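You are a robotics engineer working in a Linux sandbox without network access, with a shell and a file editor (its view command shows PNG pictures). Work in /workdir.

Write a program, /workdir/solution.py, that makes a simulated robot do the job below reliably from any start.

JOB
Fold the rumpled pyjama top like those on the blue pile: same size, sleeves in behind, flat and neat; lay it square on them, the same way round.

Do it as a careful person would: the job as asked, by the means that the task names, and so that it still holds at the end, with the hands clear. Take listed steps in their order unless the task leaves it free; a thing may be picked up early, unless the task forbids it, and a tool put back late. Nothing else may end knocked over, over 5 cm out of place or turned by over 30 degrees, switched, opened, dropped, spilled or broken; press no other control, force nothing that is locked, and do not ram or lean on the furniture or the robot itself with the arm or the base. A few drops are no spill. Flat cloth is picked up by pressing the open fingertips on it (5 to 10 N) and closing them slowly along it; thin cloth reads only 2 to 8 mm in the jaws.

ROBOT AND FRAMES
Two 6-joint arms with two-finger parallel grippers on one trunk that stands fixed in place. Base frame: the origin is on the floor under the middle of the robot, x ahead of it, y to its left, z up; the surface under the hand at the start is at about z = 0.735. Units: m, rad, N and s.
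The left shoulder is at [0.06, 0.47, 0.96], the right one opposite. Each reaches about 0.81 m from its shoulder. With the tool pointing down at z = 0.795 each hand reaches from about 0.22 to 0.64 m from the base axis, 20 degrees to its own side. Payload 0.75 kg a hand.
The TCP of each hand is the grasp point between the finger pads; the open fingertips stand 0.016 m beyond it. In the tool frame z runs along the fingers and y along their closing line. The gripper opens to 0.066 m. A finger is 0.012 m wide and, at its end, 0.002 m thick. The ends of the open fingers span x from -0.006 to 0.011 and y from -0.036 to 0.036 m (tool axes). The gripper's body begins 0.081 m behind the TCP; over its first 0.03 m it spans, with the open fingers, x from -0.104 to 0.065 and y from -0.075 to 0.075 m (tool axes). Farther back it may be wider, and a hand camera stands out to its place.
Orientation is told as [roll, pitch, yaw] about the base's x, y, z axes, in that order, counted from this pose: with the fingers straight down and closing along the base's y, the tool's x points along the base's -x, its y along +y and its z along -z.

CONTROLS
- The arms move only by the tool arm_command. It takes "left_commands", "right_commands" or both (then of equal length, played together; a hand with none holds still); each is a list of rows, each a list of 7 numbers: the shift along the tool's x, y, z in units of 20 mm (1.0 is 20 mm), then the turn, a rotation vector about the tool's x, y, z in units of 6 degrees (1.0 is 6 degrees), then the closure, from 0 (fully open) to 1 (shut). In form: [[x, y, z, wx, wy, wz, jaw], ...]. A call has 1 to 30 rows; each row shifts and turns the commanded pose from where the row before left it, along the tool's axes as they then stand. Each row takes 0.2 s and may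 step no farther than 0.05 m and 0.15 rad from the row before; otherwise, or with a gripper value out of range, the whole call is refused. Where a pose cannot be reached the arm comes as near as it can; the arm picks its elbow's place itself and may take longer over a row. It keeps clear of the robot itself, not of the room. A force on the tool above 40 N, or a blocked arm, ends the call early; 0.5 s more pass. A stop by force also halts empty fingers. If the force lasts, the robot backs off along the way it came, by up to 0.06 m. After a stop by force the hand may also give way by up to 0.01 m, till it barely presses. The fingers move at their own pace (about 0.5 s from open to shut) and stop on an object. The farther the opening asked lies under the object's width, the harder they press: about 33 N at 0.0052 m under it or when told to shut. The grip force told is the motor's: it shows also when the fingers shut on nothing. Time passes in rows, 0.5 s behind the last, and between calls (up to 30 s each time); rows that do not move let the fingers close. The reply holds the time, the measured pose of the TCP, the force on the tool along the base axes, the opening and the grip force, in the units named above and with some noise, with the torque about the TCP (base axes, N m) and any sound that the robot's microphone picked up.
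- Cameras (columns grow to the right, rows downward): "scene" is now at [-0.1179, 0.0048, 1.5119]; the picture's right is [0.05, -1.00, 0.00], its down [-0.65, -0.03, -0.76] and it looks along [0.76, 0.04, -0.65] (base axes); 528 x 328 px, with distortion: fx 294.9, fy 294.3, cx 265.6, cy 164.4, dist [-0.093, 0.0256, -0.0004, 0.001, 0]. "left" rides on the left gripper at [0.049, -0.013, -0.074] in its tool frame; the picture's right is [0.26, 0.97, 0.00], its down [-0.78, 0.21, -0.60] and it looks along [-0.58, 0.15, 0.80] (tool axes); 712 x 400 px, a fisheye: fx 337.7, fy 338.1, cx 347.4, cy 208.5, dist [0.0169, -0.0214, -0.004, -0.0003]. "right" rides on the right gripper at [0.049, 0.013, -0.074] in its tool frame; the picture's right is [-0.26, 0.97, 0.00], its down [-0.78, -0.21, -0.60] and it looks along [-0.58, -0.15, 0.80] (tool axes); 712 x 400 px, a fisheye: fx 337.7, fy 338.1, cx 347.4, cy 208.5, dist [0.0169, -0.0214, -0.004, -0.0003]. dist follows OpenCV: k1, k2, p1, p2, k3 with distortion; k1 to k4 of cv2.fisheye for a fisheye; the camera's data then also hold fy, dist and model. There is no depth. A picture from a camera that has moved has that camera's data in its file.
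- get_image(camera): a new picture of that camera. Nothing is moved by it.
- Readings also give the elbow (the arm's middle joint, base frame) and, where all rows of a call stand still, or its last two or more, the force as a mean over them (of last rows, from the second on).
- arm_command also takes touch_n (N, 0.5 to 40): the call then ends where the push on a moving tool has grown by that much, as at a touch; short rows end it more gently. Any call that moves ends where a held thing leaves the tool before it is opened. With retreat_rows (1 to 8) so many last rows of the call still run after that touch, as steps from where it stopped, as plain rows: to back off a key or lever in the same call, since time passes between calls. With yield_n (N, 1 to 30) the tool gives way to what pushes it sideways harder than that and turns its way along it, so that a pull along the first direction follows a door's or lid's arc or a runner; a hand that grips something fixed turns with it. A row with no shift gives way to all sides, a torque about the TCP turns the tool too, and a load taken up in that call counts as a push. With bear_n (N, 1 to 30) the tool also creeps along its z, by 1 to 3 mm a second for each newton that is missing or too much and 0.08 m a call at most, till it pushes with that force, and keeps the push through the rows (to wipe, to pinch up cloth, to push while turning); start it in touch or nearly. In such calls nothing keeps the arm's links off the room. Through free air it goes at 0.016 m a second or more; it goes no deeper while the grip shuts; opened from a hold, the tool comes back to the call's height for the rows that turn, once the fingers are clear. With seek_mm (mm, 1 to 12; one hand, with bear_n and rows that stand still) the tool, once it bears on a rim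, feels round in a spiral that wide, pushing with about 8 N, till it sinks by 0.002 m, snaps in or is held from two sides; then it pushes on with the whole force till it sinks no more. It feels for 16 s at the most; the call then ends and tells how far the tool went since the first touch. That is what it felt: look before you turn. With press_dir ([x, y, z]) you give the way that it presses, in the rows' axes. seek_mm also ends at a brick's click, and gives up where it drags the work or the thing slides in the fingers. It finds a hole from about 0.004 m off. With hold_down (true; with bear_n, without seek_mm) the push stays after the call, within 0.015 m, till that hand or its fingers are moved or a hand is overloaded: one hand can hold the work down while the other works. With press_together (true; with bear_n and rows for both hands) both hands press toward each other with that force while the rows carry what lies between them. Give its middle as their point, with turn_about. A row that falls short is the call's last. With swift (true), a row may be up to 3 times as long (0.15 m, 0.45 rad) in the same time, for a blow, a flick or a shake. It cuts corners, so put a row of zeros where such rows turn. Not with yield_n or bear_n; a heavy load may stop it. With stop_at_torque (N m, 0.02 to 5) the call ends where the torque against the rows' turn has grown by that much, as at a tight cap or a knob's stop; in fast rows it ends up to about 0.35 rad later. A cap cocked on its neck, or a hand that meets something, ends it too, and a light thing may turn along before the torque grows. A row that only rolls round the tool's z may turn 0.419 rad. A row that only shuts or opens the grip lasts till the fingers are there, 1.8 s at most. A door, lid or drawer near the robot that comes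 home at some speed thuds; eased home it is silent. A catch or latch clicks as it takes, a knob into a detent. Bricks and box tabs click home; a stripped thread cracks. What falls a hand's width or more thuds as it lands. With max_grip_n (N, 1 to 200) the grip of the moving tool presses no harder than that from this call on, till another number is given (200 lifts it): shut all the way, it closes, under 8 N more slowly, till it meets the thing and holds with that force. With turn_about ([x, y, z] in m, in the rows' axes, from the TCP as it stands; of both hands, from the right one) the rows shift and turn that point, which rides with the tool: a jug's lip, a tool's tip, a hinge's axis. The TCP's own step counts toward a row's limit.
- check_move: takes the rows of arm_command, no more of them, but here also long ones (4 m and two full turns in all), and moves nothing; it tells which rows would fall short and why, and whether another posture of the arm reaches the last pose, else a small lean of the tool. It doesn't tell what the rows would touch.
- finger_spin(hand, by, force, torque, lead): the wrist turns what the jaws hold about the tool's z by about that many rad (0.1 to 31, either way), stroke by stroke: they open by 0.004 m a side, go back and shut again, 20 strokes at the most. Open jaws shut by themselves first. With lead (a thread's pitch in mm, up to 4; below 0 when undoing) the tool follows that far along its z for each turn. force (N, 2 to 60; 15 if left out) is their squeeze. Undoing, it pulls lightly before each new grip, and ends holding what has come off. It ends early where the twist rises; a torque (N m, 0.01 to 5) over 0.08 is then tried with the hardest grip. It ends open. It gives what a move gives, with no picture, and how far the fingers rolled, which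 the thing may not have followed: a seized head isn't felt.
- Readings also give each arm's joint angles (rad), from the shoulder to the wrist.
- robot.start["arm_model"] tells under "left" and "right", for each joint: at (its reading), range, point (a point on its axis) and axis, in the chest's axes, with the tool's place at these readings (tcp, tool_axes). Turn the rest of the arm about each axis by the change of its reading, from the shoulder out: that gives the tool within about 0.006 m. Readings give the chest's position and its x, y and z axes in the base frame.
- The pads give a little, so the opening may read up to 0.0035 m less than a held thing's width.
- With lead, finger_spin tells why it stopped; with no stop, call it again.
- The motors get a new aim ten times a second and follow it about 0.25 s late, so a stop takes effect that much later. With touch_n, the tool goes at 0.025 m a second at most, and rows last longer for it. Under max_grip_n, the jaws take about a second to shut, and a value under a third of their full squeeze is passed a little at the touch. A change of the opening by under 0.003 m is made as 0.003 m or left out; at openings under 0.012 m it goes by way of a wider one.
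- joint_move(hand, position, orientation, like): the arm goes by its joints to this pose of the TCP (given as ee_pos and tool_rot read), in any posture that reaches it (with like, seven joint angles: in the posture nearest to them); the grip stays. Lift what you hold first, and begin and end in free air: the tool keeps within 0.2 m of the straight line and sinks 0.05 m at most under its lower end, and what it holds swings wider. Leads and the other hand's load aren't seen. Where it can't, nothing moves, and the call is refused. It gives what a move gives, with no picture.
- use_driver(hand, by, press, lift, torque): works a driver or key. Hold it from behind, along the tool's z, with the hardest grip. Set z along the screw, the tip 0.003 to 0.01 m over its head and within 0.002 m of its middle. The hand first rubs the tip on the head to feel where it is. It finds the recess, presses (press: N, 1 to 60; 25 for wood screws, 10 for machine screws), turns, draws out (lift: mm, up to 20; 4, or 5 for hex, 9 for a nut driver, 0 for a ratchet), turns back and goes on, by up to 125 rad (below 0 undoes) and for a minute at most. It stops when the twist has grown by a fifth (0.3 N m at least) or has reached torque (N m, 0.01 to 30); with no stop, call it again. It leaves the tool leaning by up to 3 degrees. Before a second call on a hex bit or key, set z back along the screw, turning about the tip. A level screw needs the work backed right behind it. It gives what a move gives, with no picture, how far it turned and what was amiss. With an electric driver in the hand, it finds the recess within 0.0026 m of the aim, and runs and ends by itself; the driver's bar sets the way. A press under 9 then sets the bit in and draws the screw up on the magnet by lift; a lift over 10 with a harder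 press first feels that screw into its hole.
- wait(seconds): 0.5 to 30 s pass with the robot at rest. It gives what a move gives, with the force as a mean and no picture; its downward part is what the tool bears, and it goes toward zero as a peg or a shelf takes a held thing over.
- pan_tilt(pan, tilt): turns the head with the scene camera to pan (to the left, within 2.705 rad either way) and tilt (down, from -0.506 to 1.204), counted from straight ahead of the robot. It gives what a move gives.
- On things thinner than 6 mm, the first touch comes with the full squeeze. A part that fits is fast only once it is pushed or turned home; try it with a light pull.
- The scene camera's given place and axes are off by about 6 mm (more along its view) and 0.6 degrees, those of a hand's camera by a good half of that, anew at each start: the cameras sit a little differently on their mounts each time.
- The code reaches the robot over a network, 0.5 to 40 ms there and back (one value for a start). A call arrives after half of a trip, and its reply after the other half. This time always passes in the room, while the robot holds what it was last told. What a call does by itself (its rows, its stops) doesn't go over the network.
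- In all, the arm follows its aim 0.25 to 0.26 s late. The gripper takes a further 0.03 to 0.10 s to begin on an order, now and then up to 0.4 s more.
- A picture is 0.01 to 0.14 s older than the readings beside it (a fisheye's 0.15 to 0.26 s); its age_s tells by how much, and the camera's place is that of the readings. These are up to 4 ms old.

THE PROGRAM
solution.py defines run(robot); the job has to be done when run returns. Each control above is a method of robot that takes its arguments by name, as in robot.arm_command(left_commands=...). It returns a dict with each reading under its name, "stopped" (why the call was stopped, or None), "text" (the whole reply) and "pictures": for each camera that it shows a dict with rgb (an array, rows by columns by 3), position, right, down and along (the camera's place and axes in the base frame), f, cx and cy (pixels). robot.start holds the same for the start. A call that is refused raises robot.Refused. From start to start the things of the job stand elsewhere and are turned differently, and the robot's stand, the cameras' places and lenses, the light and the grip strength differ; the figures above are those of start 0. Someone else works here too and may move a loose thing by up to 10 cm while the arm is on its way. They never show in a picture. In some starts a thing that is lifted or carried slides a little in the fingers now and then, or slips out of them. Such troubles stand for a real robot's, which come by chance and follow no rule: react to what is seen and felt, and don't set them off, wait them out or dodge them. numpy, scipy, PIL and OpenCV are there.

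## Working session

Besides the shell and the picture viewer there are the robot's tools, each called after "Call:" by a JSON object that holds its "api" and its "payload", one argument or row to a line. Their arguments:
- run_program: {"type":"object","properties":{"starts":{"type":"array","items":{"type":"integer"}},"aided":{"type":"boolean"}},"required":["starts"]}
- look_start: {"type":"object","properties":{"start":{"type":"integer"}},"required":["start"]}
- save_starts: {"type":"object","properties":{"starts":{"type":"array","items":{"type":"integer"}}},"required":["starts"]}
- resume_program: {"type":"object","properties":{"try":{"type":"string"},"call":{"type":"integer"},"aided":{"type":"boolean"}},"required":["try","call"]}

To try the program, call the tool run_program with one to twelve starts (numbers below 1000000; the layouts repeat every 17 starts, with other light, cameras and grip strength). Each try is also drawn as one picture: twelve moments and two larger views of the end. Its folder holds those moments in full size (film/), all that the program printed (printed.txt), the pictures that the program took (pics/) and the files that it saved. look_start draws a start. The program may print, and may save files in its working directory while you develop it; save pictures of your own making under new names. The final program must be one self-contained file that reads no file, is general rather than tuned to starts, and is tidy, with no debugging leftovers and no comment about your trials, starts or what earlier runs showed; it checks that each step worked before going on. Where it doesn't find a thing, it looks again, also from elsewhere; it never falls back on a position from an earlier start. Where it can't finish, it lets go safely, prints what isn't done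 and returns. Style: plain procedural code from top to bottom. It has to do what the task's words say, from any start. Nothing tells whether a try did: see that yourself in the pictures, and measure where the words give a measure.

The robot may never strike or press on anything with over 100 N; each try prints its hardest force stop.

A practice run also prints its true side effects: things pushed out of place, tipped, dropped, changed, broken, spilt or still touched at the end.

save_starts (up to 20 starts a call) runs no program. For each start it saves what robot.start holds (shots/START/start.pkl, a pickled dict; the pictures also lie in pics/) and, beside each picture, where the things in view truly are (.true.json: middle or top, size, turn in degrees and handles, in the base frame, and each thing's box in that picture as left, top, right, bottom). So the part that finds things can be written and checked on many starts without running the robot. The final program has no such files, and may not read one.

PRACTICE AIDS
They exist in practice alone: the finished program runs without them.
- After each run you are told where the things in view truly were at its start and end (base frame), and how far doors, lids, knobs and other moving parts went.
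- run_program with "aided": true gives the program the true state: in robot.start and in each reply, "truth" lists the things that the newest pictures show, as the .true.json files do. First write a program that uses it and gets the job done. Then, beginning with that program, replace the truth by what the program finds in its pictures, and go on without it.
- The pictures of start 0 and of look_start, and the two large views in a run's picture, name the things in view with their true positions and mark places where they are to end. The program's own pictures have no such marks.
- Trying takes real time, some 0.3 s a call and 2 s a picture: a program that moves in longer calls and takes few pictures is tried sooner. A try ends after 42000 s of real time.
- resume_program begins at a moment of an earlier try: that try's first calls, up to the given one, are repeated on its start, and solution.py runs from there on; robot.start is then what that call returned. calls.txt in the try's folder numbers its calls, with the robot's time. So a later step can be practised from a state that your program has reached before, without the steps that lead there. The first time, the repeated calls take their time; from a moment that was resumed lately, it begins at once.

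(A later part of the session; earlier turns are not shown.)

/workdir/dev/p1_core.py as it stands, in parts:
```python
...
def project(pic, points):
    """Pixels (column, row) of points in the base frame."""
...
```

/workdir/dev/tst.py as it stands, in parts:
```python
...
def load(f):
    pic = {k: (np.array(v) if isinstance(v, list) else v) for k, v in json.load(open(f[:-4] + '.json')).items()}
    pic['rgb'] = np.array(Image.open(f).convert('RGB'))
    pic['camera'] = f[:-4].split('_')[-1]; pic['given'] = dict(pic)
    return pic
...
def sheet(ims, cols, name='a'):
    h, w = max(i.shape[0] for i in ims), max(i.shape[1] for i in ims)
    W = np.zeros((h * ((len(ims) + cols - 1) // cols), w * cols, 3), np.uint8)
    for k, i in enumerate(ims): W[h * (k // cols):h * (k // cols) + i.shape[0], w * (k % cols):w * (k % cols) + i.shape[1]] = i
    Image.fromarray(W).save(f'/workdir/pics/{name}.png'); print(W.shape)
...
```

```bash
cd /workdir/dev; cat p5_fold.py p6_pile.py p8_begin.py; for f in x4.py x5.py x6.py xc.py xr.py hooks.py; do echo "#### $f"; cat $f; done
```

```text
# ---------------------------------------------------------------- folding

HALF_FOLD = 0.012 - PILE_SIZE[0]        # counted from the nape toward the collar
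HEM_INSET, SHOULDER_INSET = 0.018, 0.042
SIDE_INSET = 0.022
LINE_OPENING = 0.04


def hands_for(collar_spot, hem_spot):
    """The hand for the collar's end and the hand for the hem's end."""
    return HANDS if collar_spot[1] > hem_spot[1] else HANDS[::-1]


def line_grips(fit, shoulder, hem, hem_closing=None):
    """Grips at both ends of a fold line, and the hand at the hem."""
    across = fit["angle"] + np.pi / 2
    collar_hand, hem_hand = hands_for(shoulder, hem)
    return {collar_hand: plan_grip(collar_hand, shoulder, across, 1.5),
            hem_hand: plan_grip(hem_hand, hem, across if hem_closing is None else hem_closing, 1.5)}, hem_hand


def fold_line_grips(view, fit, side):
    shoulder = on_top(fit, (side * FOLD_LINE, -SHOULDER_INSET))
    if fit["shows"]["hem", side] > 0.6:
        across = min(edge_at(view["mask"], fit, side, 0.03 - LENGTH), BODY + 0.005) - BODY + FOLD_LINE
        return line_grips(fit, shoulder, on_top(fit, (side * across, HEM_INSET - LENGTH)))
    corner = on_top(fit, (side * BODY, -LENGTH))
    tip, inner = tip_of(view["mask"] & (np.linalg.norm(MAP_XY - corner, axis=-1) < 0.09), unit(corner - fit["nape"]), 0.05)
    return line_grips(fit, shoulder, tip + 0.032 * unit(inner - tip), heading(inner - tip))


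def crosswise_hold(grips, hem_hand):
    """A function for the poses that stretch a pinched line across the free part of the table."""
    gap = np.linalg.norm(grips["left"]["spot"] - grips["right"]["spot"]) + 0.016
    right, left = state["lane"]
    hem_y = min(left - 0.028, 0.21) if hem_hand == "left" else np.clip(left - gap - 0.075, right + 0.02, -0.21)
    ys = {hem_hand: hem_y, OTHER[hem_hand]: hem_y - SIDE[hem_hand] * gap}
    course = heading(grips["left"]["spot"] - grips["right"]["spot"]) - np.pi / 2
    yaws = {hand: np.pi / 2 * np.sign(np.sin(grip["yaw"] - course)) for hand, grip in grips.items()}

    def hold(way, height, pitch):
        return {hand: tip_pose(hand, (state["edge"] + way, ys[hand]), height, yaws[hand], pitch, 0.0) for hand in HANDS}
    return hold


def turn_over(view, fit, side):
    """Lift the top by one fold line and draw it onto the table: it lies turned over, with that side folded onto it."""
    grips, hem_hand = fold_line_grips(view, fit, side)
    if None in grips.values():
        return False
    if not pinch(grips, view, LINE_OPENING):
        back_off(HANDS)
        return True
    hold = crosswise_hold(grips, hem_hand)
    follow({hand: grip_pose(hand, grip, 0.1) for hand, grip in grips.items()}, hold(0.27, 0.46, 0.9), rest=2)
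    if not all(holding(hand) for hand in HANDS):
        put_down()
        return True
    note_view()
    follow(hold(0.425, 0.37, 1.1), hold(0.085, 0.05, 0.45), hold(0.045, 0.018, 0.35))
    let_go()
    return True


def tuck_far_side(view, fit, side):
    """Lift the top by its far fold line, let it fall open over the table's edge and lay it back onto that side."""
    grips, hem_hand = fold_line_grips(view, fit, side)
    if None in grips.values():
        return False
    if not pinch(grips, view, LINE_OPENING):
        back_off(HANDS)
        return True
    hold = crosswise_hold(grips, hem_hand)
    follow({hand: grip_pose(hand, grip, 0.08, [-0.03, 0.0]) for hand, grip in grips.items()},
           hold(0.03, 0.28, 0.2), hold(-0.035, 0.29, 0.0), rest=2)
    note_view()
    follow(hold(-0.01, 0.2, 0.0), hold(0.06, 0.12, 0.0), hold(0.13, 0.06, -0.15), hold(0.175, 0.01, -0.3), hold(0.225, 0.008, -0.3), step=0.04)
    note_view(HANDS)
    let_go(0.02)
    return True


def tuck_near_side(view, fit, side):
    """Raise the near fold line till that side hangs free, and bring it down again onto it."""
    ends = [on_top(fit, (side * (2 * FOLD_LINE - edge_at(view["mask"], fit, -side, along)), inset))
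            for along, inset in ((-0.06, -SHOULDER_INSET), (0.04 - LENGTH, HEM_INSET - LENGTH))]
    grips, _ = line_grips(fit, *ends)
    if None in grips.values():
        return False
    if not pinch(grips, view, LINE_OPENING):
        back_off(HANDS)
        return True
    inward = -side * direction(fit["angle"] + np.pi / 2)
    apart = 0.008 * unit(grips["left"]["spot"] - grips["right"]["spot"])

    def hold(way, height, pitch):
        return {hand: tip_pose(hand, grip["spot"] + way * inward + SIDE[hand] * apart, height, grip["yaw"], pitch, heading(inward))
                for hand, grip in grips.items()}
    follow(hold(0.03, 0.08, 0.0), hold(0.09, 0.145, 0.0), hold(0.15, 0.165, 0.0), step=0.04, rest=1)
    note_view()
    follow(hold(0.11, 0.11, 0.1), hold(0.08, 0.055, 0.3), hold(0.055, 0.01, 0.4), hold(0.012, 0.008, 0.4), step=0.03)
    note_view(HANDS)
    let_go()
    return True


def fold_in_half(view, fit):
    """Lift the strip by both edges at half its length, turn its front the pile's way and draw it onto the table."""
    first = wrap(fit["angle"])
    far, near = HANDS if first < 0 else HANDS[::-1]
    fold = HALF_FOLD / fit["scale"][1]
    spots = {hand: on_top(fit, (SIDE[hand] * (edge_at(view["mask"], fit, SIDE[hand], fold) - SIDE_INSET), fold)) for hand in HANDS}
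    grips = {far: plan_grip(far, spots[far], first - 0.25 * SIDE[far], 0.5, 0.0),
             near: plan_grip(near, spots[near], first, 0.5, 0.0, least_pitch=0.6)}
    if None in grips.values():
        return False
    if not pinch(grips, view, LINE_OPENING):
        back_off(HANDS)
        return True
    start = (grips["left"]["spot"] + grips["right"]["spot"]) / 2
    gap = np.linalg.norm(grips["left"]["spot"] - grips["right"]["spot"]) + 0.006

    def hold(middle, course, height, pitch):
        poses = {}
        for hand in HANDS:
            spot = middle + SIDE[hand] * gap / 2 * direction(course + np.pi / 2)
            yaw = arm_heading(hand, spot) + np.clip(grips[hand]["yaw"] + course - first - arm_heading(hand, spot), -2.6, 2.6)
            toward = arm_heading(hand, spot) * (1.0 if hand == far else min(1.0, 0.5 + abs(course - first)))
            poses[hand] = tip_pose(hand, spot, height, yaw, pitch if hand == far else max(pitch, 0.65), toward)
        return poses
    along = direction(first)
    follow(hold(start + 0.02 * along, first, 0.07, 0.4), hold(start + 0.05 * along, first, 0.17, 0.5), step=0.04)
    note_view()
    follow(hold(start + 0.06 * along, first, 0.27, 0.6), step=0.04)
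    note_view()
    course = state["pile"]["angle"]
    ahead = direction(course)
    end = np.array([state["edge"] + 0.17, state["lane"][1] - 0.16]) - PILE_SIZE[0] / 2 * ahead
    top = end + 0.25 * ahead
    follow(*[hold(start + share * (top - start), first + share * (course - first), 0.27, 0.6) for share in (0.33, 0.67, 1.0)], rest=2)
    note_view()
    follow(hold(end + 0.24 * ahead, course, 0.2, 0.6), hold(end + 0.06 * ahead, course, 0.04, 0.3), hold(end + 0.012 * ahead, course, 0.012, 0.25), step=0.035)
    note_view(HANDS)
    set_jaws(HANDS, closure(0.03))
    follow({hand: (place(hand) + at(-0.03 * ahead, 0.1), angles_of(hand)) for hand in HANDS}, step=0.03)
    return True


# ---------------------------------------------------------------- onto the pile

def find_packet(mask, near_angle):
    """The rectangle around the folded top: its middle, its heading, its size and how well the top fills it."""
    cloth = MAP_XY[mask]
    boxes = []
    for angle in near_angle + np.radians(np.arange(-25, 26)):
        ends = np.percentile(np.stack(box_coordinates(0.0, angle, cloth)), [1, 99], axis=1)
        size = (ends[1] - ends[0]) / 0.98
        middle = ends.mean(axis=0) @ np.stack([direction(angle), direction(angle + np.pi / 2)])
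        boxes.append({"centre": middle, "angle": angle, "size": size, "fill": len(cloth) * CELL ** 2 / size.prod()})
    return max(boxes, key=lambda box: box["fill"])


def print_centre(pic, near, z):
    """The middle of the pale print near a spot, on a top that lies at height z; None if it doesn't show."""
    grid = np.stack(np.meshgrid(*[np.arange(-70, 71) * 0.001] * 2, indexing="ij"), axis=-1)
    points = np.dstack([near + grid, np.full(grid.shape[:2], z)])
    blue, light = sample(pic, blueness(pic), points), sample(pic, hues(pic)[2], points)
    if (blue > 0.7).mean() < 0.2:
        return None
    pale = (blue > 0.12) & (blue < 0.6) & (light > 1.15 * np.median(light[blue > 0.7]))
    pale &= ndimage.binary_closing(blue > 0.7, iterations=12)
    if pale.sum() < 300:
        return None
    corners = cv2.minAreaRect(np.argwhere(largest(ndimage.binary_closing(pale, iterations=4))).astype(np.float32))
    return near + (np.array(corners[0]) - 70) * 0.001


def sight_pile(view):
    """Look at the pile's print from close by, so that the scene camera tells its place as the left hand finds it."""
    pile = state["pile"]
    seen = print_centre(view["pic"], pile["centre"] - 0.05 * direction(pile["angle"]), PILE_TOP)
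    if seen is None:
        return
    yaw = pile["angle"] - np.pi / 2
    follow({"left": (*tip_pose("left", seen, 0.2, yaw, 0.0, 0.0), 0.0)}, {"left": tip_pose("left", seen, 0.11, yaw, 0.0, 0.0)}, rest=1)
    found = print_centre(picture("left"), seen, PILE_TOP)
    if found is not None:
        for _ in range(3):
            add_sighting(view["pic"], at(seen, PILE_TOP), at(found, PILE_TOP))
    follow({"left": tip_pose("left", seen, 0.2, yaw, 0.0, 0.0)})


def carry_to_pile(view, packet):
    """Lift the folded top by its fold, turn its front the pile's way and draw it onto the pile from beyond."""
    hand, along, pile = "left", direction(packet["angle"]), state["pile"]
    yaw, ahead = pile["angle"] - np.pi / 2, direction(pile["angle"])
    fold = packet["centre"] - packet["size"][0] / 2 * along
    grip = plan_grip(hand, fold + 0.01 * along, packet["angle"], 0.2, packet["angle"] + np.pi / 2)
    if grip is None:
        return False
    if not pinch({hand: grip}, view, 0.05, along):
        back_off([hand])
        return True
    note_view([hand])
    follow({hand: grip_pose(hand, grip, 0.14, 0.05 * along)}, {hand: grip_pose(hand, grip, 0.3, 0.1 * along)})
    follow({hand: tip_pose(hand, (0.45, 0.05), 0.32, yaw, 0.0, 0.0)}, rest=2)
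    if not holding(hand):
        return True
    pic = table_picture()
    spot = print_centre(pic, find_pile(pic)["centre"] - 0.05 * ahead, PILE_TOP)
    centre = pile["centre"] if spot is None else spot + 0.05 * ahead

    def over_pile(way, height, pitch):
        return {hand: tip_pose(hand, centre + (way - PILE_SIZE[0] / 2) * ahead, PILE_TOP - TABLE_Z + height, yaw, pitch, pile["angle"])}
    follow(over_pile(0.27, 0.25, 0.3), rest=2)
    note_view()
    follow(over_pile(0.26, 0.2, 0.3), over_pile(0.06, 0.05, 0.25), over_pile(0.02, 0.02, 0.25), step=0.03)
    settle({hand: over_pile(0.02, 0.02, 0.25)[hand][0]})
    note_view([hand])
    set_jaws([hand], closure(0.035))
    follow({hand: (place(hand) + at(-0.02 * ahead, 0.06), angles_of(hand))}, {hand: (place(hand) + at(-0.02 * ahead, 0.14), angles_of(hand))})
    return True


def begin(robot):
    state.clear()
    state.update(robot=robot, reading=robot.start, cast={}, aim={}, jaw={hand: 0.0 for hand in HANDS},
                 mount=np.zeros(6), sightings=[])
    for hand in HANDS:
        aim_as_measured(hand)
    for camera, pic in robot.start["pictures"].items():
        learn_table_colour(dict(pic, camera=camera))
#### x4.py


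TRACE = ['pick_heap', 'lowest_from_hand', 'take_lowest', 'sleeve_hand', 'hand_offset', 'pinch', 'turn_over', 'fold_side', 'fold_in_half', 'find_packet', 'print_centre', 'carry_to_pile']
def note_view(hands=()):
    picture('scene')
    for h in hands: picture(h)
def tell(fit):
    note('fit', f"{fit['score']:.2f}", fit['nape'], round(np.degrees(fit['angle'])), fit['scale'], {f'{k[0][:3]}{k[1]}': round(float(v), 1) for k, v in sorted(fit['shows'].items())}, 'lane', np.array(state['lane']), 'mount', state['mount'])
def rest_of_job():
    turned = 0
    for _ in range(6):
        view = survey()
        fit = fit_top(view['mask']); tell(fit)
        side, quality = best_side(fit)
        up = face_up(view, fit)
        note('side', side, quality, 'up', up)
        if quality < 0.4:
            note('bad fit'); return
        if turned and not up and fit['shows']['hem', side] > 0.7:
            break
        if not turn_over(view, fit, side): return
        turned += 1
    else:
        return
    if not fold_side(view, fit, side): return
    view = survey()
    fit = fit_top(view['mask'], STRIP_SHAPE, fit['angle']); tell(fit)
    if not fold_in_half(view, fit): return
    view = survey()
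    sight_pile(view)
    view = survey(TABLE_Z + 0.008)
    packet = find_packet(view['mask'], fit['angle'])
    carry_to_pile(view, packet)
    survey()
def run(robot):
    begin(robot)
    spread_heap()
    rest_of_job()
#### x5.py
def run(robot):
    resume(robot, '016_start10')
    view = survey()
    fit = fit_top(view['mask'], (1, -1), -np.pi / 2); tell(fit)
    fold_in_half(view, fit)
    view = survey()
    find_packet(view['mask'], state['pile']['angle'])
#### x6.py
def run(robot):
    resume(robot, '017_start10')
    view = survey(TABLE_Z + 0.008)
    pile = state['pile']
    packet = find_packet(view['mask'], pile['angle'])
    spot = print_centre(view['pic'], packet['centre'] - 0.05 * direction(packet['angle']), TABLE_Z + 0.015)
    goal = print_centre(view['pic'], pile['centre'] - 0.05 * direction(pile['angle']), PILE_TOP)
    way = goal - spot; pull = unit(way)
    centre = MAP_XY[view['mask']].mean(axis=0)
    out = direction(packet['angle'] + np.pi / 2)
    pull0 = unit(pull + out)
    edge = centre + pull0 * max(t for t in np.arange(0, 0.2, 0.002) if lookup(view["mask"], [centre + t * pull0])[0] > 0.5)
    note('centre', centre, 'edge', edge, 'way', way)
    grip = plan_grip('left', edge - 0.008 * out, heading(out), 0.3)
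    grip.update(roll=-0.25 * out, hover=0.022)
    pinch({'left': grip}, view, 0.055, {'left': -out})
    note_view(['left'])
    D = np.linalg.norm(way)
    def at_way(s, h, roll=0.5):
        return {'left': grip_pose('left', dict(grip, roll=-roll * out), h, s * pull)}
    inside = [s for s in np.arange(0, D, 0.005) if np.all(np.abs(box_coordinates(pile['centre'], pile['angle'], grip['spot'] + s * pull)) < PILE_SIZE / 2)]
    s0 = inside[0]; note('s0', s0, D)
    follow(at_way(0.01, 0.035, 0.3), at_way(s0 - 0.08, 0.05, 0.3), step=0.025); note_view()
    follow(at_way(s0 - 0.02, 0.085), at_way(s0 + 0.03, 0.075), step=0.025); note_view(['left'])
    follow(at_way(s0 + 0.09, 0.06), step=0.025); note_view()
    follow(at_way(D + 0.015, 0.054), step=0.025); note_view(['left'])
    set_jaws(['left'], closure(0.03))
    follow({'left': (place('left') + at(0.04 * out, 0.02), angles_of('left'))}, {'left': (place('left') + at(0.04 * out, 0.12), angles_of('left'))}, step=0.03)
    survey()
#### xc.py


TRACE = ['pick_heap', 'lowest_from_hand', 'take_lowest', 'sleeve_hand', 'hand_offset', 'pinch', 'find_packet', 'print_centre']
def note_view(hands=()):
    picture('scene')
    for h in hands: picture(h)
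def tell(fit):
    note('fit', f"{fit['score']:.2f}", fit['nape'], round(np.degrees(fit['angle'])), fit['scale'], {f'{k[0][:3]}{k[1]}': round(float(v), 1) for k, v in sorted(fit['shows'].items())}, 'lane', np.array(state['lane']), 'mount', state['mount'])
#### xr.py


def resume(robot, src=None, jaws=(0.0, 0.0)):
    state.clear()
    try:
        state.update(_pickle.load(open(f'/workdir/runs/{src}/state.pkl', 'rb')))
    except Exception as e:
        print('no state', e)
        state.update(cast={}, edge=0.25)
    state.update(robot=robot, reading=robot.start, aim={}, jaw=dict(zip(HANDS, jaws)))
    state.pop('head', None)
    for hand in HANDS:
        aim_as_measured(hand)
    if not state['cast']:
        for c in ('scene',) + HANDS: learn_table_colour(picture(c))
def corners():
    table_picture()
    return np.array(state['truth']['own_corners'])[:, :2]
def away(hands=HANDS):
    follow({h: (place(h) + 0.1 * UP, angles_of(h)) for h in hands}, {h: (np.array([0.36, SIDE[h] * 0.36, 1.02]), tilted(0.2), 0.0) for h in hands})
def carry(goals, height):
    """fingertips to the spots at that height, keeping the tool's yaw"""
    leg = {}
    for h, spot in goals.items():
        closing = heading(tool_axes(h, *state['aim'][h])[:, 1])
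        ang = pinch_angles(h, spot, closing, angles_of(h)[2])
        if ang is None: ang = angles_of(h)
        leg[h] = (over(h, spot, ang, height), ang)
    return leg
#### hooks.py


# ======== dev hooks
import time as _time, pickle as _pickle
_LOG = open('log.txt', 'w')
_T0 = _time.time()
np.set_printoptions(precision=3, suppress=True, linewidth=220)
def note(*a):
    print(f"{state['reading']['t']:6.1f} {_time.time()-_T0:5.0f}", *a, file=_LOG, flush=True)
def _short(v):
    if isinstance(v, np.ndarray): return str(v) if v.size < 10 else f'<{v.shape}>'
    if isinstance(v, dict): return '<pic>' if 'rgb' in v else '{' + ', '.join(f'{k}:{_short(x)}' for k, x in v.items()) + '}'
    if isinstance(v, (list, tuple)): return '(' + ', '.join(_short(x) for x in v[:8]) + ')'
    if isinstance(v, (float, np.floating)): return f'{v:.3f}'
    return str(v)
def _trace(name):
    f = globals()[name]
    def g(*a, **k):
        r = f(*a, **k)
        note('<', name, _short(a)[:150], '->', _short(r)[:400])
        return r
    globals()[name] = g
class _Spy:
    def __init__(self, robot): self.robot, self.start, self.Refused, self.n = robot, robot.start, robot.Refused, 0
    def __getattr__(self, name):
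        def call(**k):
            r = getattr(self.robot, name)(**k); self.n += 1
            if name == 'get_image':
                T = [t for t in r.get('truth', []) if 'rumpled py' in t['name']]
                if T: state['truth'] = T[0]
                import glob, os
                last = sorted(glob.glob('pics/*' + k['camera'] + '.png'))[-1:]
                note(f'  #{self.n} pic', [os.path.basename(x)[:-4] for x in last], *([T[0].get('own_corners'), T[0].get('neck'), T[0].get('lies_open')] if T else []))
            elif name == 'arm_command':
                s = ''
                for h in HANDS:
                    if h + '_commands' in k:
                        p = np.array(r[h + '_ee_pos'])
                        s += f" {h[0]}{p} e{np.round((p - state['aim'][h][0]) * 1000)} F{np.round(r[h + '_contact_force'])} w{r[h + '_width'] * 1000:.1f} q4={r[h + '_joint angles'][4]:.1f}"
                extra = [l for l in r['text'].split('\n') if not l.startswith(('left_', 'right_', 'chest', 'head', 't:', 'left joints', 'right joints', 'stops so'))]
                state['reading'] = r
                note(f'  #{self.n}', len(next(v for q, v in k.items() if 'commands' in q)), s, *(['!!'] + extra if extra else []))
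            return r
        return call
_run = run
def run(robot):
    for n in TRACE: _trace(n)
    try:
        _run(_Spy(robot))
    except Exception:
        import traceback
        note(traceback.format_exc()); print('EXC', traceback.format_exc().splitlines()[-1][:150])
    finally:
        _pickle.dump({k: v for k, v in state.items() if k != 'robot'}, open('state.pkl', 'wb'))
```

View /workdir/start0/pics/000_scene.png

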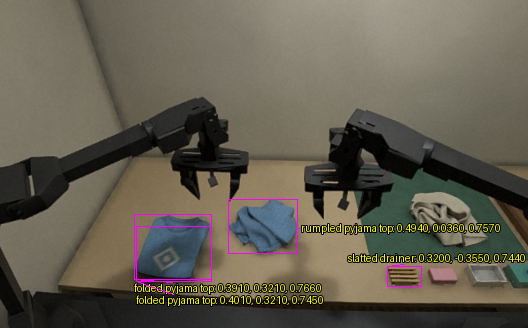

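```bash
cd /workdir; ls runs | tr '\n' ' '; echo; ls shots | tr '\n' ' '; echo; cat shots/0/pics/000_scene.true.json 2>/dev/null | head -80 || ls shots/0; cat dev/old/v2/p5_fold.py
```

```text
002_start1 003_start0 004_start0 005_start0 006_start0 007_start0 008_start0 009_start0 009_start1 009_start2 009_start3 009_start4 009_start5 010_start0 010_start1 010_start10 010_start11 010_start2 010_start3 010_start4 010_start5 010_start6 010_start7 010_start8 010_start9 011_start0 011_start2 011_start4 011_start5 011_start6 011_start7 012_start5 013_start5 014_start0 014_start10 014_start13 014_start2 014_start5 014_start7 015_start10 016_start10 017_start10 018_start10 019_start10 
0 1 10 11 12 13 14 15 16 2 3 4 5 6 7 8 9 
{"time_s": 0.0, "things": [{"name": "rumpled pyjama top", "centre": [0.494, 0.036, 0.757], "corners": [[0.384, 0.057, 0.75], [0.465, -0.055, 0.751], [0.605, 0.029, 0.745], [0.482, 0.164, 0.74]], "top_z": 0.8, "own_corners": [[0.439, 0.031, 0.738], [0.5, 0.04, 0.737], [0.504, -0.034, 0.736], [0.492, 0.159, 0.737]], "lies_open": 0.22, "neck": [0.549, 0.053, 0.737], "box": [228, 199, 297, 253]}, {"name": "folded pyjama top", "centre": [0.391, 0.321, 0.766], "size": [0.189, 0.229, 0.021], "yaw": -93.0, "tilt": 0, "foot_top_z": [0.756, 0.777], "box": [134, 214, 211, 279]}, {"name": "folded pyjama top", "centre": [0.401, 0.321, 0.745], "size": [0.189, 0.229, 0.021], "yaw": -95.0, "tilt": 0, "foot_top_z": [0.733, 0.757], "box": [136, 226, 211, 281]}, {"name": "slatted drainer", "centre": [0.32, -0.355, 0.744], "size": [0.045, 0.08, 0.019], "yaw": 0.0, "tilt": 0, "foot_top_z": [0.735, 0.754], "box": [387, 266, 421, 286]}]}

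# ---------------------------------------------------------------- folding

HALF_FOLD = 0.012 - PILE_SIZE[0]        # counted from the nape toward the collar
HEM_INSET, SHOULDER_INSET = 0.018, 0.042
EDGE_OPENING, EDGE_INSET = 0.036, 0.025


def hands_for(collar_spot, hem_spot):
    """The hand for the collar's end and the hand for the hem's end."""
    return HANDS if collar_spot[1] > hem_spot[1] else HANDS[::-1]


def turn_over(view, fit, side):
    """Lift the top by one fold line and draw it onto the table: it lies turned over, with that side folded onto it."""
    across = fit["angle"] + np.pi / 2
    shoulder = on_top(fit, (side * FOLD_LINE, -SHOULDER_INSET))
    hem, hem_closing = on_top(fit, (side * FOLD_LINE, HEM_INSET - LENGTH)), across
    if fit["shows"]["hem", side] < 0.7:
        corner = on_top(fit, (side * BODY, -LENGTH))
        tip, inner = tip_of(view["mask"] & (np.linalg.norm(MAP_XY - corner, axis=-1) < 0.09), unit(corner - fit["nape"]), 0.05)
        hem, hem_closing = tip + 0.032 * unit(inner - tip), heading(inner - tip)
    collar_hand, hem_hand = hands_for(shoulder, hem)
    grips = {collar_hand: plan_grip(collar_hand, shoulder, across, 1.5), hem_hand: plan_grip(hem_hand, hem, hem_closing, 1.5)}
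    if None in grips.values():
        return False
    if not pinch(grips, view, 0.05):
        back_off(HANDS)
        return True
    gap = np.linalg.norm(grips["left"]["spot"] - grips["right"]["spot"]) + 0.008
    right, left = state["lane"]
    hem_y = min(left - 0.028, 0.21) if hem_hand == "left" else np.clip(left - gap - 0.075, right + 0.02, -0.21)
    ys = {hem_hand: hem_y, collar_hand: hem_y - SIDE[hem_hand] * gap}
    course = heading(grips["left"]["spot"] - grips["right"]["spot"]) - np.pi / 2
    yaws = {hand: np.pi / 2 * np.sign(np.sin(grip["yaw"] - course)) for hand, grip in grips.items()}

    def hold(x, height, pitch):
        return {hand: tip_pose(hand, (x, ys[hand]), height, yaws[hand], pitch, 0.0) for hand in HANDS}
    follow({hand: grip_pose(hand, grip, 0.1) for hand, grip in grips.items()}, hold(0.52, 0.46, 0.9), rest=2)
    if not all(holding(hand) for hand in HANDS):
        put_down()
        return True
    note_view()
    end = state["edge"] + 0.045
    follow(hold(end + 0.38, 0.37, 1.1), hold(end + 0.04, 0.05, 0.45), hold(end, 0.018, 0.35))
    let_go()
    return True


def fold_side(view, fit, side):
    """Fold the open side over the back, by its sleeve and its corner of the hem."""
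    across = fit["angle"] + np.pi / 2
    inward = -side * direction(across)
    hem = (side * (BODY - EDGE_INSET), HEM_INSET - LENGTH)
    sleeve_hand, hem_hand = hands_for(fit["nape"], on_top(fit, hem))
    for sleeve in np.linspace((side * 0.205, -0.108), (side * 0.16, -0.085), 4):
        grips = {sleeve_hand: plan_grip(sleeve_hand, on_top(fit, sleeve), across, 0.7),
                 hem_hand: plan_grip(hem_hand, on_top(fit, hem), across, 0.7)}
        if None not in grips.values():
            break
    else:
        return False
    if not pinch(grips, view, EDGE_OPENING, inward):
        back_off(HANDS)
        return True
    radius = {hand: abs(point[0]) - EDGE_OPENING / 2 - FOLD_LINE for hand, point in ((sleeve_hand, sleeve), (hem_hand, hem))}

    def arc(angle, beyond=0.0, lift=0.02):
        return {hand: tip_pose(hand, grip["spot"] + (radius[hand] * (1 - np.cos(angle)) + beyond) * inward,
                               0.8 * radius[hand] * np.sin(angle) + lift, grip["yaw"], 0.5 * angle / np.pi, heading(-inward))
                for hand, grip in grips.items()}
    follow(*[arc(angle, 0.0, 0.03) for angle in np.linspace(0.6, 2.6, 4)], arc(np.pi, 0.008), step=0.03)
    settle({hand: point for hand, (point, _) in arc(np.pi, 0.008).items()})
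    note_view(HANDS)
    set_jaws(HANDS, closure(0.024))
    follow({hand: (place(hand) + at(0.05 * inward, 0.005), angles_of(hand)) for hand in HANDS},
           {hand: (place(hand) + at(0.06 * inward, 0.12), angles_of(hand)) for hand in HANDS}, step=0.03)
    return True


def in_reach(hand, spot):
    return np.linalg.norm(spot - SHOULDER[hand][:2]) < 0.67


def fold_in_half(view, fit):
    """Lay the hem onto the collar's end, first drawing the top nearer if that end is out of reach."""
    along = direction(fit["angle"])
    hem = on_top(fit, (0.0, EDGE_INSET - LENGTH))
    hand = hands_for(fit["nape"], hem)[1]
    grip = plan_grip(hand, hem, fit["angle"], 0.3)
    if grip is None:
        return False
    if not pinch({hand: grip}, view, EDGE_OPENING, along):
        back_off([hand])
        return True
    radius = HALF_FOLD + LENGTH - EDGE_INSET - EDGE_OPENING / 2
    start = grip["spot"]
    draw = next((way for way in np.arange(0.0, 0.16, 0.01) if in_reach(hand, start + (2 * radius - way) * along)), 0.16)
    if draw:
        follow({hand: grip_pose(hand, grip, 0.075, 0.012 * along)}, {hand: grip_pose(hand, grip, 0.07, -draw * along)}, step=0.03)
        beside = np.abs(in_top(fit, MAP_XY)[..., 0]) < FOLD_LINE
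        beside &= np.abs(in_top(fit, MAP_XY)[..., 1] + 0.1) < 0.15
        ends = [np.percentile(MAP_XY[mask & beside] @ along, 99) for mask in (view["mask"], cloth_map(table_picture(), view["z"])[0])]
        start = start + (ends[1] - ends[0]) * along

    def arc(angle):
        return tip_pose(hand, start + radius * (1 - np.cos(angle)) * along, 0.72 * radius * np.sin(angle) + 0.025, grip["yaw"], 0.0, 0.0)
    follow(*[{hand: arc(angle)} for angle in np.linspace(0.7, np.pi, 6)], step=0.035)
    settle({hand: arc(np.pi)[0]})
    note_view([hand])
    set_jaws([hand], closure(0.024))
    follow({hand: (place(hand) + at(0.03 * along, 0.01), angles_of(hand))},
           {hand: (place(hand) + at(0.02 * along, 0.13), angles_of(hand))}, step=0.03)
    return True
```

```bash
cd /workdir; cat dev/zoom.py dev/all.py dev/lg.sh dev/sm.sh; ls runs/019_start10 runs/019_start10/pics | head -60; cut -c1-260 runs/019_start10/log.txt
```

```text
# zoom.py RUN START names(comma) [half] : scene crops around the garment
exec(open('/workdir/dev/tst.py').read())
run = f'/workdir/runs/{int(sys.argv[1]):03d}_start{sys.argv[2]}'
half = int(sys.argv[4]) if len(sys.argv) > 4 else 65
ims = []; Z = int(os.environ.get("Z", 400))
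for k, T in pics_of(run):
    if str(int(k.split('_')[0])) not in sys.argv[3].split(','): continue
    p = load(f'{run}/pics/{k}.png'); im = np.clip(p['rgb'] * min(2.2, 205 / np.percentile(p['rgb'], 85)), 0, 255).astype(np.uint8)
    if 'scene' in k:
        c = project(p, T.mean(axis=0)); x0, y0 = int(np.clip(c[0] - half, 0, 528 - 2 * half)), int(np.clip(c[1] - half, 0, 328 - 2 * half))
        s = Z / (2 * half); im = cv2.resize(im[y0:y0 + 2 * half, x0:x0 + 2 * half], (Z, Z), interpolation=cv2.INTER_CUBIC)
        for i, q in enumerate(project(p, T)): cv2.circle(im, (int((q[0] - x0 + .5) * s), int((q[1] - y0 + .5) * s)), 4, COL[i], -1)
    else: im = cv2.resize(np.ascontiguousarray(im[::-1, ::-1]), (Z, Z * 400 // 712), interpolation=cv2.INTER_AREA)
    cv2.putText(im, k, (3, 14), 0, 0.5, (255, 0, 0)); ims.append(im)
sheet(ims, int(os.environ.get("COLS", 3)))
# all.py RUN START [first] [last] [cams] : the run's pictures (scene cropped) in one sheet
exec(open('/workdir/dev/tst.py').read())
run = f'/workdir/runs/{int(sys.argv[1]):03d}_start{sys.argv[2]}'
a, b = (int(sys.argv[3]) if len(sys.argv) > 3 else 0), (int(sys.argv[4]) if len(sys.argv) > 4 else 9999)
cams = sys.argv[5].split(',') if len(sys.argv) > 5 else ['scene']
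sc = float(os.environ.get('S', 1)); ims = []
for k, T in pics_of(run):
    if not (a <= int(k.split('_')[0]) <= b and any(c in k for c in cams)): continue
    p = load(f'{run}/pics/{k}.png'); im = marked(p, T, min(2.0, 190 / np.percentile(p['rgb'], 85)))
    if 'scene' in k:
        im = im[20:320, 110:440] if p['along'][2] > -0.6 else cv2.resize(im[20:270, 130:420], (330, 284), interpolation=cv2.INTER_CUBIC)
    else: im = cv2.resize(im[::-1, ::-1][:, 120:600], (330, 275), interpolation=cv2.INTER_AREA)
    im = cv2.resize(np.ascontiguousarray(im), None, fx=sc, fy=sc, interpolation=cv2.INTER_CUBIC)
    cv2.putText(im, k, (3, 14), 0, 0.45, (255, 0, 0)); ims.append(im)
sheet(ims, int(os.environ.get('COLS', int(5 / sc))))
#!/bin/bash
# lg.sh RUN START [from] [to] : compact log
sed -n "${3:-1},${4:-999}p" /workdir/runs/$(printf %03d $1)_start$2/log.txt | sed 's/\[ */[/g; s/ *\]/]/g; s/  */ /g; s/\.\]/]/g' | cut -c1-${W:-200}
#!/bin/bash
# sm.sh RUN START : step summary
./lg.sh $1 $2 | grep -E "$3!!|fit |side |note|Trace|Error|<  *(take_lowest|sleeve_hand|pick_heap|hand_offset|pinch|find_packet)" | sed -E 's/\{pic:[^}]*\}//; s/< pinch.*->/pinch/; s/< hand_offset \((.).*, (\[[^]]*\])\)/off \1 \2/; s/\x27//g' | cut -c1-${W:-170}
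runs/019_start10:
calls.txt
film
film.png
log.txt
pics
printed.txt
solution.py
state.pkl

runs/019_start10/pics:
129_scene.json
129_scene.png
131_left.json
131_left.png
134_scene.json
134_scene.png
135_left.json
135_left.png
137_scene.json
137_scene.png
139_scene.json
139_scene.png
140_left.json
140_left.png
142_scene.json
142_scene.png
144_scene.json
144_scene.png
145_left.json
145_left.png
149_scene.json
149_scene.png
 151.0     3   #1 1  l[0.239 0.502 1.034] e[-1.  2.  4.] F[-5. -1. -8.] w64.4 q4=0.0 r[ 0.24  -0.501  1.03 ] e[ 0. -1. -0.] F[ 2. -2. -8.] w66.0 q4=-0.0
 152.0     3   #3 pic ['129_scene'] [[0.436, 0.126, 0.737], [0.502, -0.047, 0.742], [0.522, 0.018, 0.736], [0.456, 0.103, 0.736]] [0.519, 0.095, 0.737] 0.35
 152.0     4 < find_packet (<(380, 581)>, 0.524) -> {centre:[0.436 0.017], angle:0.489, size:[0.233 0.238], fill:0.890}
 152.0     4 < print_centre (<pic>, [ 0.392 -0.006], 0.750) -> [0.398 0.012]
 152.0     4 < print_centre (<pic>, [0.425 0.307], 0.777) -> [0.426 0.283]
 152.0     4 centre [0.437 0.027] edge [0.413 0.149] way [0.029 0.271]
 155.5     6   #4 12  l[0.424 0.148 0.801] e[6. 1. 6.] F[ 3. -2.  6.] w55.4 q4=0.1
 155.5     7   #5 pic ['131_left'] [[0.436, 0.126, 0.737], [0.502, -0.047, 0.742], [0.522, 0.018, 0.736], [0.456, 0.103, 0.736]] [0.519, 0.095, 0.737] 0.35
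 155.5     7 < hand_offset (left, {pic:<pic>, mask:<(380, 581)>, print:<(380, 581)>, hidden:<(380, 581)>, z:0.743}, [0.417 0.142]) -> [-0.004  0.013]
 156.5    10   #6 2  l[0.414 0.159 0.776] e[7. 1. 9.] F[ 2. -3.  5.] w55.4 q4=0.2
 159.4    41   #7 12  l[0.429 0.137 0.756] e[  9.   2. -11.] F[-10.  10.  12.] w8.6 q4=0.2
 159.4    41 < pinch ({left:{spot:[0.429 0.132], yaw:0.489, pitch:0.000, roll:[ 0.117 -0.221], hover:0.022}}, {pic:<pic>, mask:<(380, 581)>, print:<(380, 581)>, hidden:<(3 -> True
 159.4    41   #8 pic ['134_scene'] [[0.442, 0.127, 0.736], [0.504, -0.043, 0.742], [0.521, 0.025, 0.736], [0.459, 0.106, 0.736]] [0.522, 0.102, 0.737] 0.34
 159.4    42   #9 pic ['135_left'] [[0.442, 0.127, 0.736], [0.504, -0.043, 0.742], [0.521, 0.025, 0.736], [0.459, 0.106, 0.736]] [0.522, 0.102, 0.737] 0.34
 159.4    42 s0 0.075 0.2722204220757996
 160.5    56   #10 3  l[0.425 0.145 0.776] e[ -3.  13. -24.] F[-2.  2. -8.] w8.0 q4=0.2
 160.5    56   #11 pic ['137_scene'] [[0.44, 0.137, 0.743], [0.504, -0.043, 0.742], [0.522, 0.024, 0.736], [0.459, 0.117, 0.739]] [0.522, 0.105, 0.737] 0.35
 162.3    76   #12 6  l[0.441 0.245 0.811] e[  2.   0. -13.] F[11. -6. -8.] w8.0 q4=0.7
 162.3    76   #13 pic ['139_scene'] [[0.459, 0.23, 0.78], [0.501, 0.03, 0.742], [0.527, 0.097, 0.736], [0.476, 0.218, 0.767]] [0.536, 0.2, 0.756] 0.36
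 162.3    77   #14 pic ['140_left'] [[0.459, 0.23, 0.78], [0.501, 0.03, 0.742], [0.527, 0.097, 0.736], [0.476, 0.218, 0.767]] [0.536, 0.201, 0.756] 0.36
 163.5    92   #15 3  l[0.448 0.304 0.801] e[ 3.  0. -8.] F[10. -4. -5.] w8.0 q4=0.9
 163.5    93   #16 pic ['142_scene'] [[0.464, 0.285, 0.778], [0.507, 0.079, 0.742], [0.532, 0.147, 0.736], [0.486, 0.27, 0.778]] [0.544, 0.255, 0.764] 0.36
 165.0   114   #17 5  l[0.459 0.423 0.803] e[ 1. -3. -0.] F[-9. -2.  2.] w8.0 q4=0.9
 165.0   115   #18 pic ['144_scene'] [[0.473, 0.403, 0.778], [0.503, 0.193, 0.742], [0.529, 0.261, 0.736], [0.494, 0.387, 0.778]] [0.553, 0.364, 0.779] 0.37
 165.0   115   #19 pic ['145_left'] [[0.473, 0.403, 0.778], [0.503, 0.193, 0.742], [0.529, 0.261, 0.736], [0.494, 0.387, 0.778]] [0.553, 0.364, 0.779] 0.37
 166.4   128   #20 1  l[0.459 0.423 0.803] e[ 1. -2. -0.] F[-2. -0. -1.] w30.0 q4=0.8
 168.1   139   #21 6  l[0.437 0.46  0.911] e[ -2.  -1. -12.] F[-0. -1. -8.] w30.0 q4=0.6
 169.9   140   #22 6  l[0.243 0.499 1.027] e[ 3. -1. -3.] F[8. 2. 4.] w65.8 q4=0.0 r[ 0.24  -0.501  1.03 ] e[ 0. -1.  0.] F[ 3. -1. -7.] w66.0 q4=-0.0
 169.9   141   #23 pic ['149_scene'] [[0.472, 0.398, 0.78], [0.503, 0.193, 0.742], [0.529, 0.261, 0.736], [0.493, 0.383, 0.778]] [0.554, 0.362, 0.778] 0.37
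```

```bash
cd /workdir; python3 - <<'E'
import json,numpy as np
for s in range(17):
    T=json.load(open(f'shots/{s}/pics/000_scene.true.json'))['things']
    P=[t for t in T if t['name'].startswith('folded')]
    R=[t for t in T if t['name'].startswith('rumpled')]
    o=[ (t['name'],t['centre'][:2]) for t in T if not t['name'].startswith(('folded','rumpled'))]
    if not P: print(s,'none',R[0]['centre'] if R else None,o); continue
    p=P[0]; th=np.radians(p['yaw']+90); c=np.array(p['centre'][:2]); a=np.array([np.cos(th),np.sin(th)]); l=np.array([-a[1],a[0]])
    d=lambda q: round(float(np.linalg.norm(q-[0.06,-0.47])),2)
    print(s,c,round(p['yaw']+90),'low',P[-1]['centre'][:2],round(P[-1]['yaw']+90),'NR',d(c-.1145*a-.0945*l),'FR',d(c+.1145*a-.0945*l),'heap',R[0]['centre'][:2],o)
E
```

```text
0 [0.391 0.321] -3 low [0.401, 0.321] -5 NR 0.73 FR 0.82 heap [0.494, 0.036] [('slatted drainer', [0.32, -0.355])]
1 [0.54  0.405] -4 low [0.55, 0.404] -7 NR 0.87 FR 0.97 heap [0.464, 0.088] [('slatted drainer', [0.32, -0.355]), ('pink soap', [0.32, -0.47])]
2 [0.451 0.435] -30 low [0.459, 0.438] -33 NR 0.91 FR 0.88 heap [0.485, 0.059] [('slatted drainer', [0.32, -0.355]), ('pink soap', [0.32, -0.47])]
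3 [0.432 0.344] 4 low [0.444, 0.35] 1 NR 0.76 FR 0.88 heap [0.435, 0.043] [('slatted drainer', [0.32, -0.355])]
4 [0.461 0.381] -14 low [0.471, 0.38] -17 NR 0.83 FR 0.88 heap [0.501, 0.026] [('slatted drainer', [0.37, -0.305]), ('pink soap', [0.37, -0.42])]
5 [0.475 0.272] 23 low [0.482, 0.28] 20 NR 0.7 FR 0.89 heap [0.477, 0.055] [('slatted drainer', [0.32, -0.355])]
6 [0.535 0.391] -6 low [0.545, 0.388] -9 NR 0.85 FR 0.95 heap [0.449, 0.0] [('slatted drainer', [0.32, -0.355]), ('pink soap', [0.32, -0.47])]
7 none [0.516, 0.121, 0.757] [('slatted drainer', [0.37, -0.305]), ('pink soap', [0.37, -0.42])]
8 [0.456 0.407] 0 low [0.466, 0.41] -2 NR 0.83 FR 0.93 heap [0.477, 0.047] [('slatted drainer', [0.32, -0.355]), ('pink soap', [0.32, -0.47])]
9 [0.516 0.431] -13 low [0.525, 0.43] -15 NR 0.9 FR 0.95 heap [0.492, -0.029] [('slatted drainer', [0.32, -0.355]), ('pink soap', [0.32, -0.47])]
10 [0.478 0.344] 31 low [0.484, 0.349] 29 NR 0.77 FR 0.97 heap [0.475, -0.005] [('slatted drainer', [0.32, -0.355]), ('pink soap', [0.32, -0.47])]
11 [0.459 0.335] -6 low [0.469, 0.333] -8 NR 0.77 FR 0.86 heap [0.442, -0.031] [('slatted drainer', [0.32, -0.355]), ('pink soap', [0.32, -0.47])]
12 [0.488 0.314] -26 low [0.497, 0.318] -29 NR 0.8 FR 0.81 heap [0.452, -0.024] [('slatted drainer', [0.32, -0.355])]
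13 [0.583 0.31 ] 32 low [0.588, 0.315] 30 NR 0.8 FR 1.01 heap [0.511, -0.015] [('slatted drainer', [0.32, -0.355]), ('pink soap', [0.32, -0.47])]
14 [0.562 0.396] 7 low [0.574, 0.405] 4 NR 0.86 FR 1.01 heap [0.478, -0.007] [('slatted drainer', [0.32, -0.355]), ('pink soap', [0.32, -0.47])]
15 [0.577 0.291] -19 low [0.586, 0.294] -22 NR 0.8 FR 0.87 heap [0.45, -0.022] [('slatted drainer', [0.32, -0.355])]
16 [0.537 0.362] -14 low [0.547, 0.362] -16 NR 0.84 FR 0.91 heap [0.453, 0.066] [('slatted drainer', [0.32, -0.355])]
```

```bash
cd /workdir/dev; cat tst.py; python3 - <<'E'
exec(open('/workdir/dev/tst.py').read())
ims=[]
for n in (134,137,139,142,144,149):
    p=load(f'/workdir/runs/019_start10/pics/{n}_scene.png')
    im=np.clip(p['rgb']*min(2.2,205/np.percentile(p['rgb'],85)),0,255).astype(np.uint8)
    c=project(p,np.array([0.47,0.25,0.75]))
    x0,y0=int(c[0]-100),int(c[1]-75)
    im=cv2.resize(im[y0:y0+140,x0:x0+200],None,fx=2.6,fy=2.6,interpolation=cv2.INTER_CUBIC)
    cv2.putText(im,str(n),(3,14),0,0.5,(255,0,0)); ims.append(im)
sheet(ims,3)
E
```

```text
import sys, json, glob, pickle, numpy as np, cv2
from PIL import Image
np.set_printoptions(precision=3, suppress=True, linewidth=200)
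for _f in sorted(glob.glob('/workdir/dev/p[0-9]_*.py')): exec(compile(open(_f).read(), _f, 'exec'))
def load(f):
    pic = {k: (np.array(v) if isinstance(v, list) else v) for k, v in json.load(open(f[:-4] + '.json')).items()}
    pic['rgb'] = np.array(Image.open(f).convert('RGB'))
    pic['camera'] = f[:-4].split('_')[-1]; pic['given'] = dict(pic)
    return pic
def setup(start):
    st = pickle.load(open(f'/workdir/shots/{start}/start.pkl', 'rb'))
    state.update(cast={}, mount=np.zeros(6), sightings=[])
    P = {}
    for c, p in st['pictures'].items():
        P[c] = dict(p, camera=c); learn_table_colour(P[c])
    return P
def sheet(ims, cols, name='a'):
    h, w = max(i.shape[0] for i in ims), max(i.shape[1] for i in ims)
    W = np.zeros((h * ((len(ims) + cols - 1) // cols), w * cols, 3), np.uint8)
    for k, i in enumerate(ims): W[h * (k // cols):h * (k // cols) + i.shape[0], w * (k % cols):w * (k % cols) + i.shape[1]] = i
    Image.fromarray(W).save(f'/workdir/pics/{name}.png'); print(W.shape)
def outline(img, m, col=(255, 0, 0)):
    img = np.ascontiguousarray(img).astype(np.uint8)
    cv2.drawContours(img, cv2.findContours(m.astype(np.uint8), cv2.RETR_LIST, cv2.CHAIN_APPROX_NONE)[0], -1, col, 1)
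    return img
import re, os
def pics_of(run):
    """[(name, truth 5x3 or None)] from a run's log"""
    out = []
    for l in open(run + '/log.txt'):
        m = re.search(r"pic \['(\w+)'\](.*)", l)
        if m:
            nums = [float(x) for x in re.findall(r'-?\d+\.?\d*', m.group(2))]
            out.append((m.group(1), np.array(nums[:15]).reshape(5, 3) if len(nums) >= 15 else None))
    return out
def setup_run(run):
    state.update(cast={}, mount=np.zeros(6), sightings=[])
    for c in ('scene', 'left', 'right'): learn_table_colour(load(f'{run}/pics/000_{c}.png'))
COL = [(255,0,0),(255,128,0),(0,255,0),(255,255,0),(255,0,255)]
def marked(pic, T, gain=1.0):
    im = np.clip(pic['rgb'] * gain, 0, 255).astype(np.uint8).copy()
    if T is not None:
        for k, q in enumerate(project(pic, T)): cv2.circle(im, tuple(int(v) for v in q), 2 if pic['camera'] == 'scene' else 5, COL[k], -1)
    return im
def top_view(pic, T=None, z=0.74, x=(0.2, 0.8), y=(-0.4, 0.3), cell=0.00125):
    g = np.stack(np.meshgrid(np.arange(x[1], x[0], -cell), np.arange(y[1], y[0], -cell), [z], indexing='ij'), -1)[:, :, 0]
    im = sample(pic, pic['rgb'], g); im = np.clip(im * min(2.2, 200 / np.percentile(im, 85)), 0, 255).astype(np.uint8)
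    if T is not None:
        for k, q in enumerate(T): cv2.circle(im, (int((y[1] - q[1]) / cell), int((x[1] - q[0]) / cell)), 3, COL[k], -1)
    return im
def map_image(pic, z=0.738, points=None):
    im = sample(pic, pic['rgb'], map_points(z) if points is None else points)
    return np.clip(im * min(2.5, 200 / np.percentile(im, 88)), 0, 255).astype(np.uint8)
def cellxy(p): return np.round((np.asarray(p)[..., ::-1] - MAP_XY[0, 0, ::-1]) / CELL).astype(np.int32)
def draw_fit(im, fit, folded=(), col=(255, 0, 0)):
    cv2.polylines(im, [cellxy(on_top(fit, [(s * a, b) for s in (1, -1) for (a, b), _ in half_shape(s, folded)[::s]]))], True, col, 1)
def upright(im, text=''):
    im = np.ascontiguousarray(im[::-1, ::-1][50:, 130:520])
    for k, t in enumerate(text.split('\n')): cv2.putText(im, t, (3, 13 + 14 * k), 0, 0.42, (0, 0, 0))
    return im
def shows(fit): return f"{fit['score']:.2f} s{fit['scale'].round(2)}\n" + '\n'.join(' '.join(f"{n[:3]}{fit['shows'].get((n, s), 0):.1f}" for n in ('neck', 'shoulder', 'sleeve', 'side', 'hem')) for s in (1, -1))

def view_of(run, name, z=0.738):
    state.update(pickle.load(open(run + '/state.pkl', 'rb')))
    pic = remounted(load(f'{run}/pics/{name}.png'), state['mount'])
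    mask, blue = cloth_map(pic, z); hidden = pile_shadow(pic, state['pile'], z, 0.012)
    mask = largest(ndimage.binary_opening(mask & ~hidden, np.ones((3, 3))))
    return dict(pic=pic, mask=mask, print=print_map(mask, blue), hidden=hidden, z=z)
(728, 1560, 3)
```

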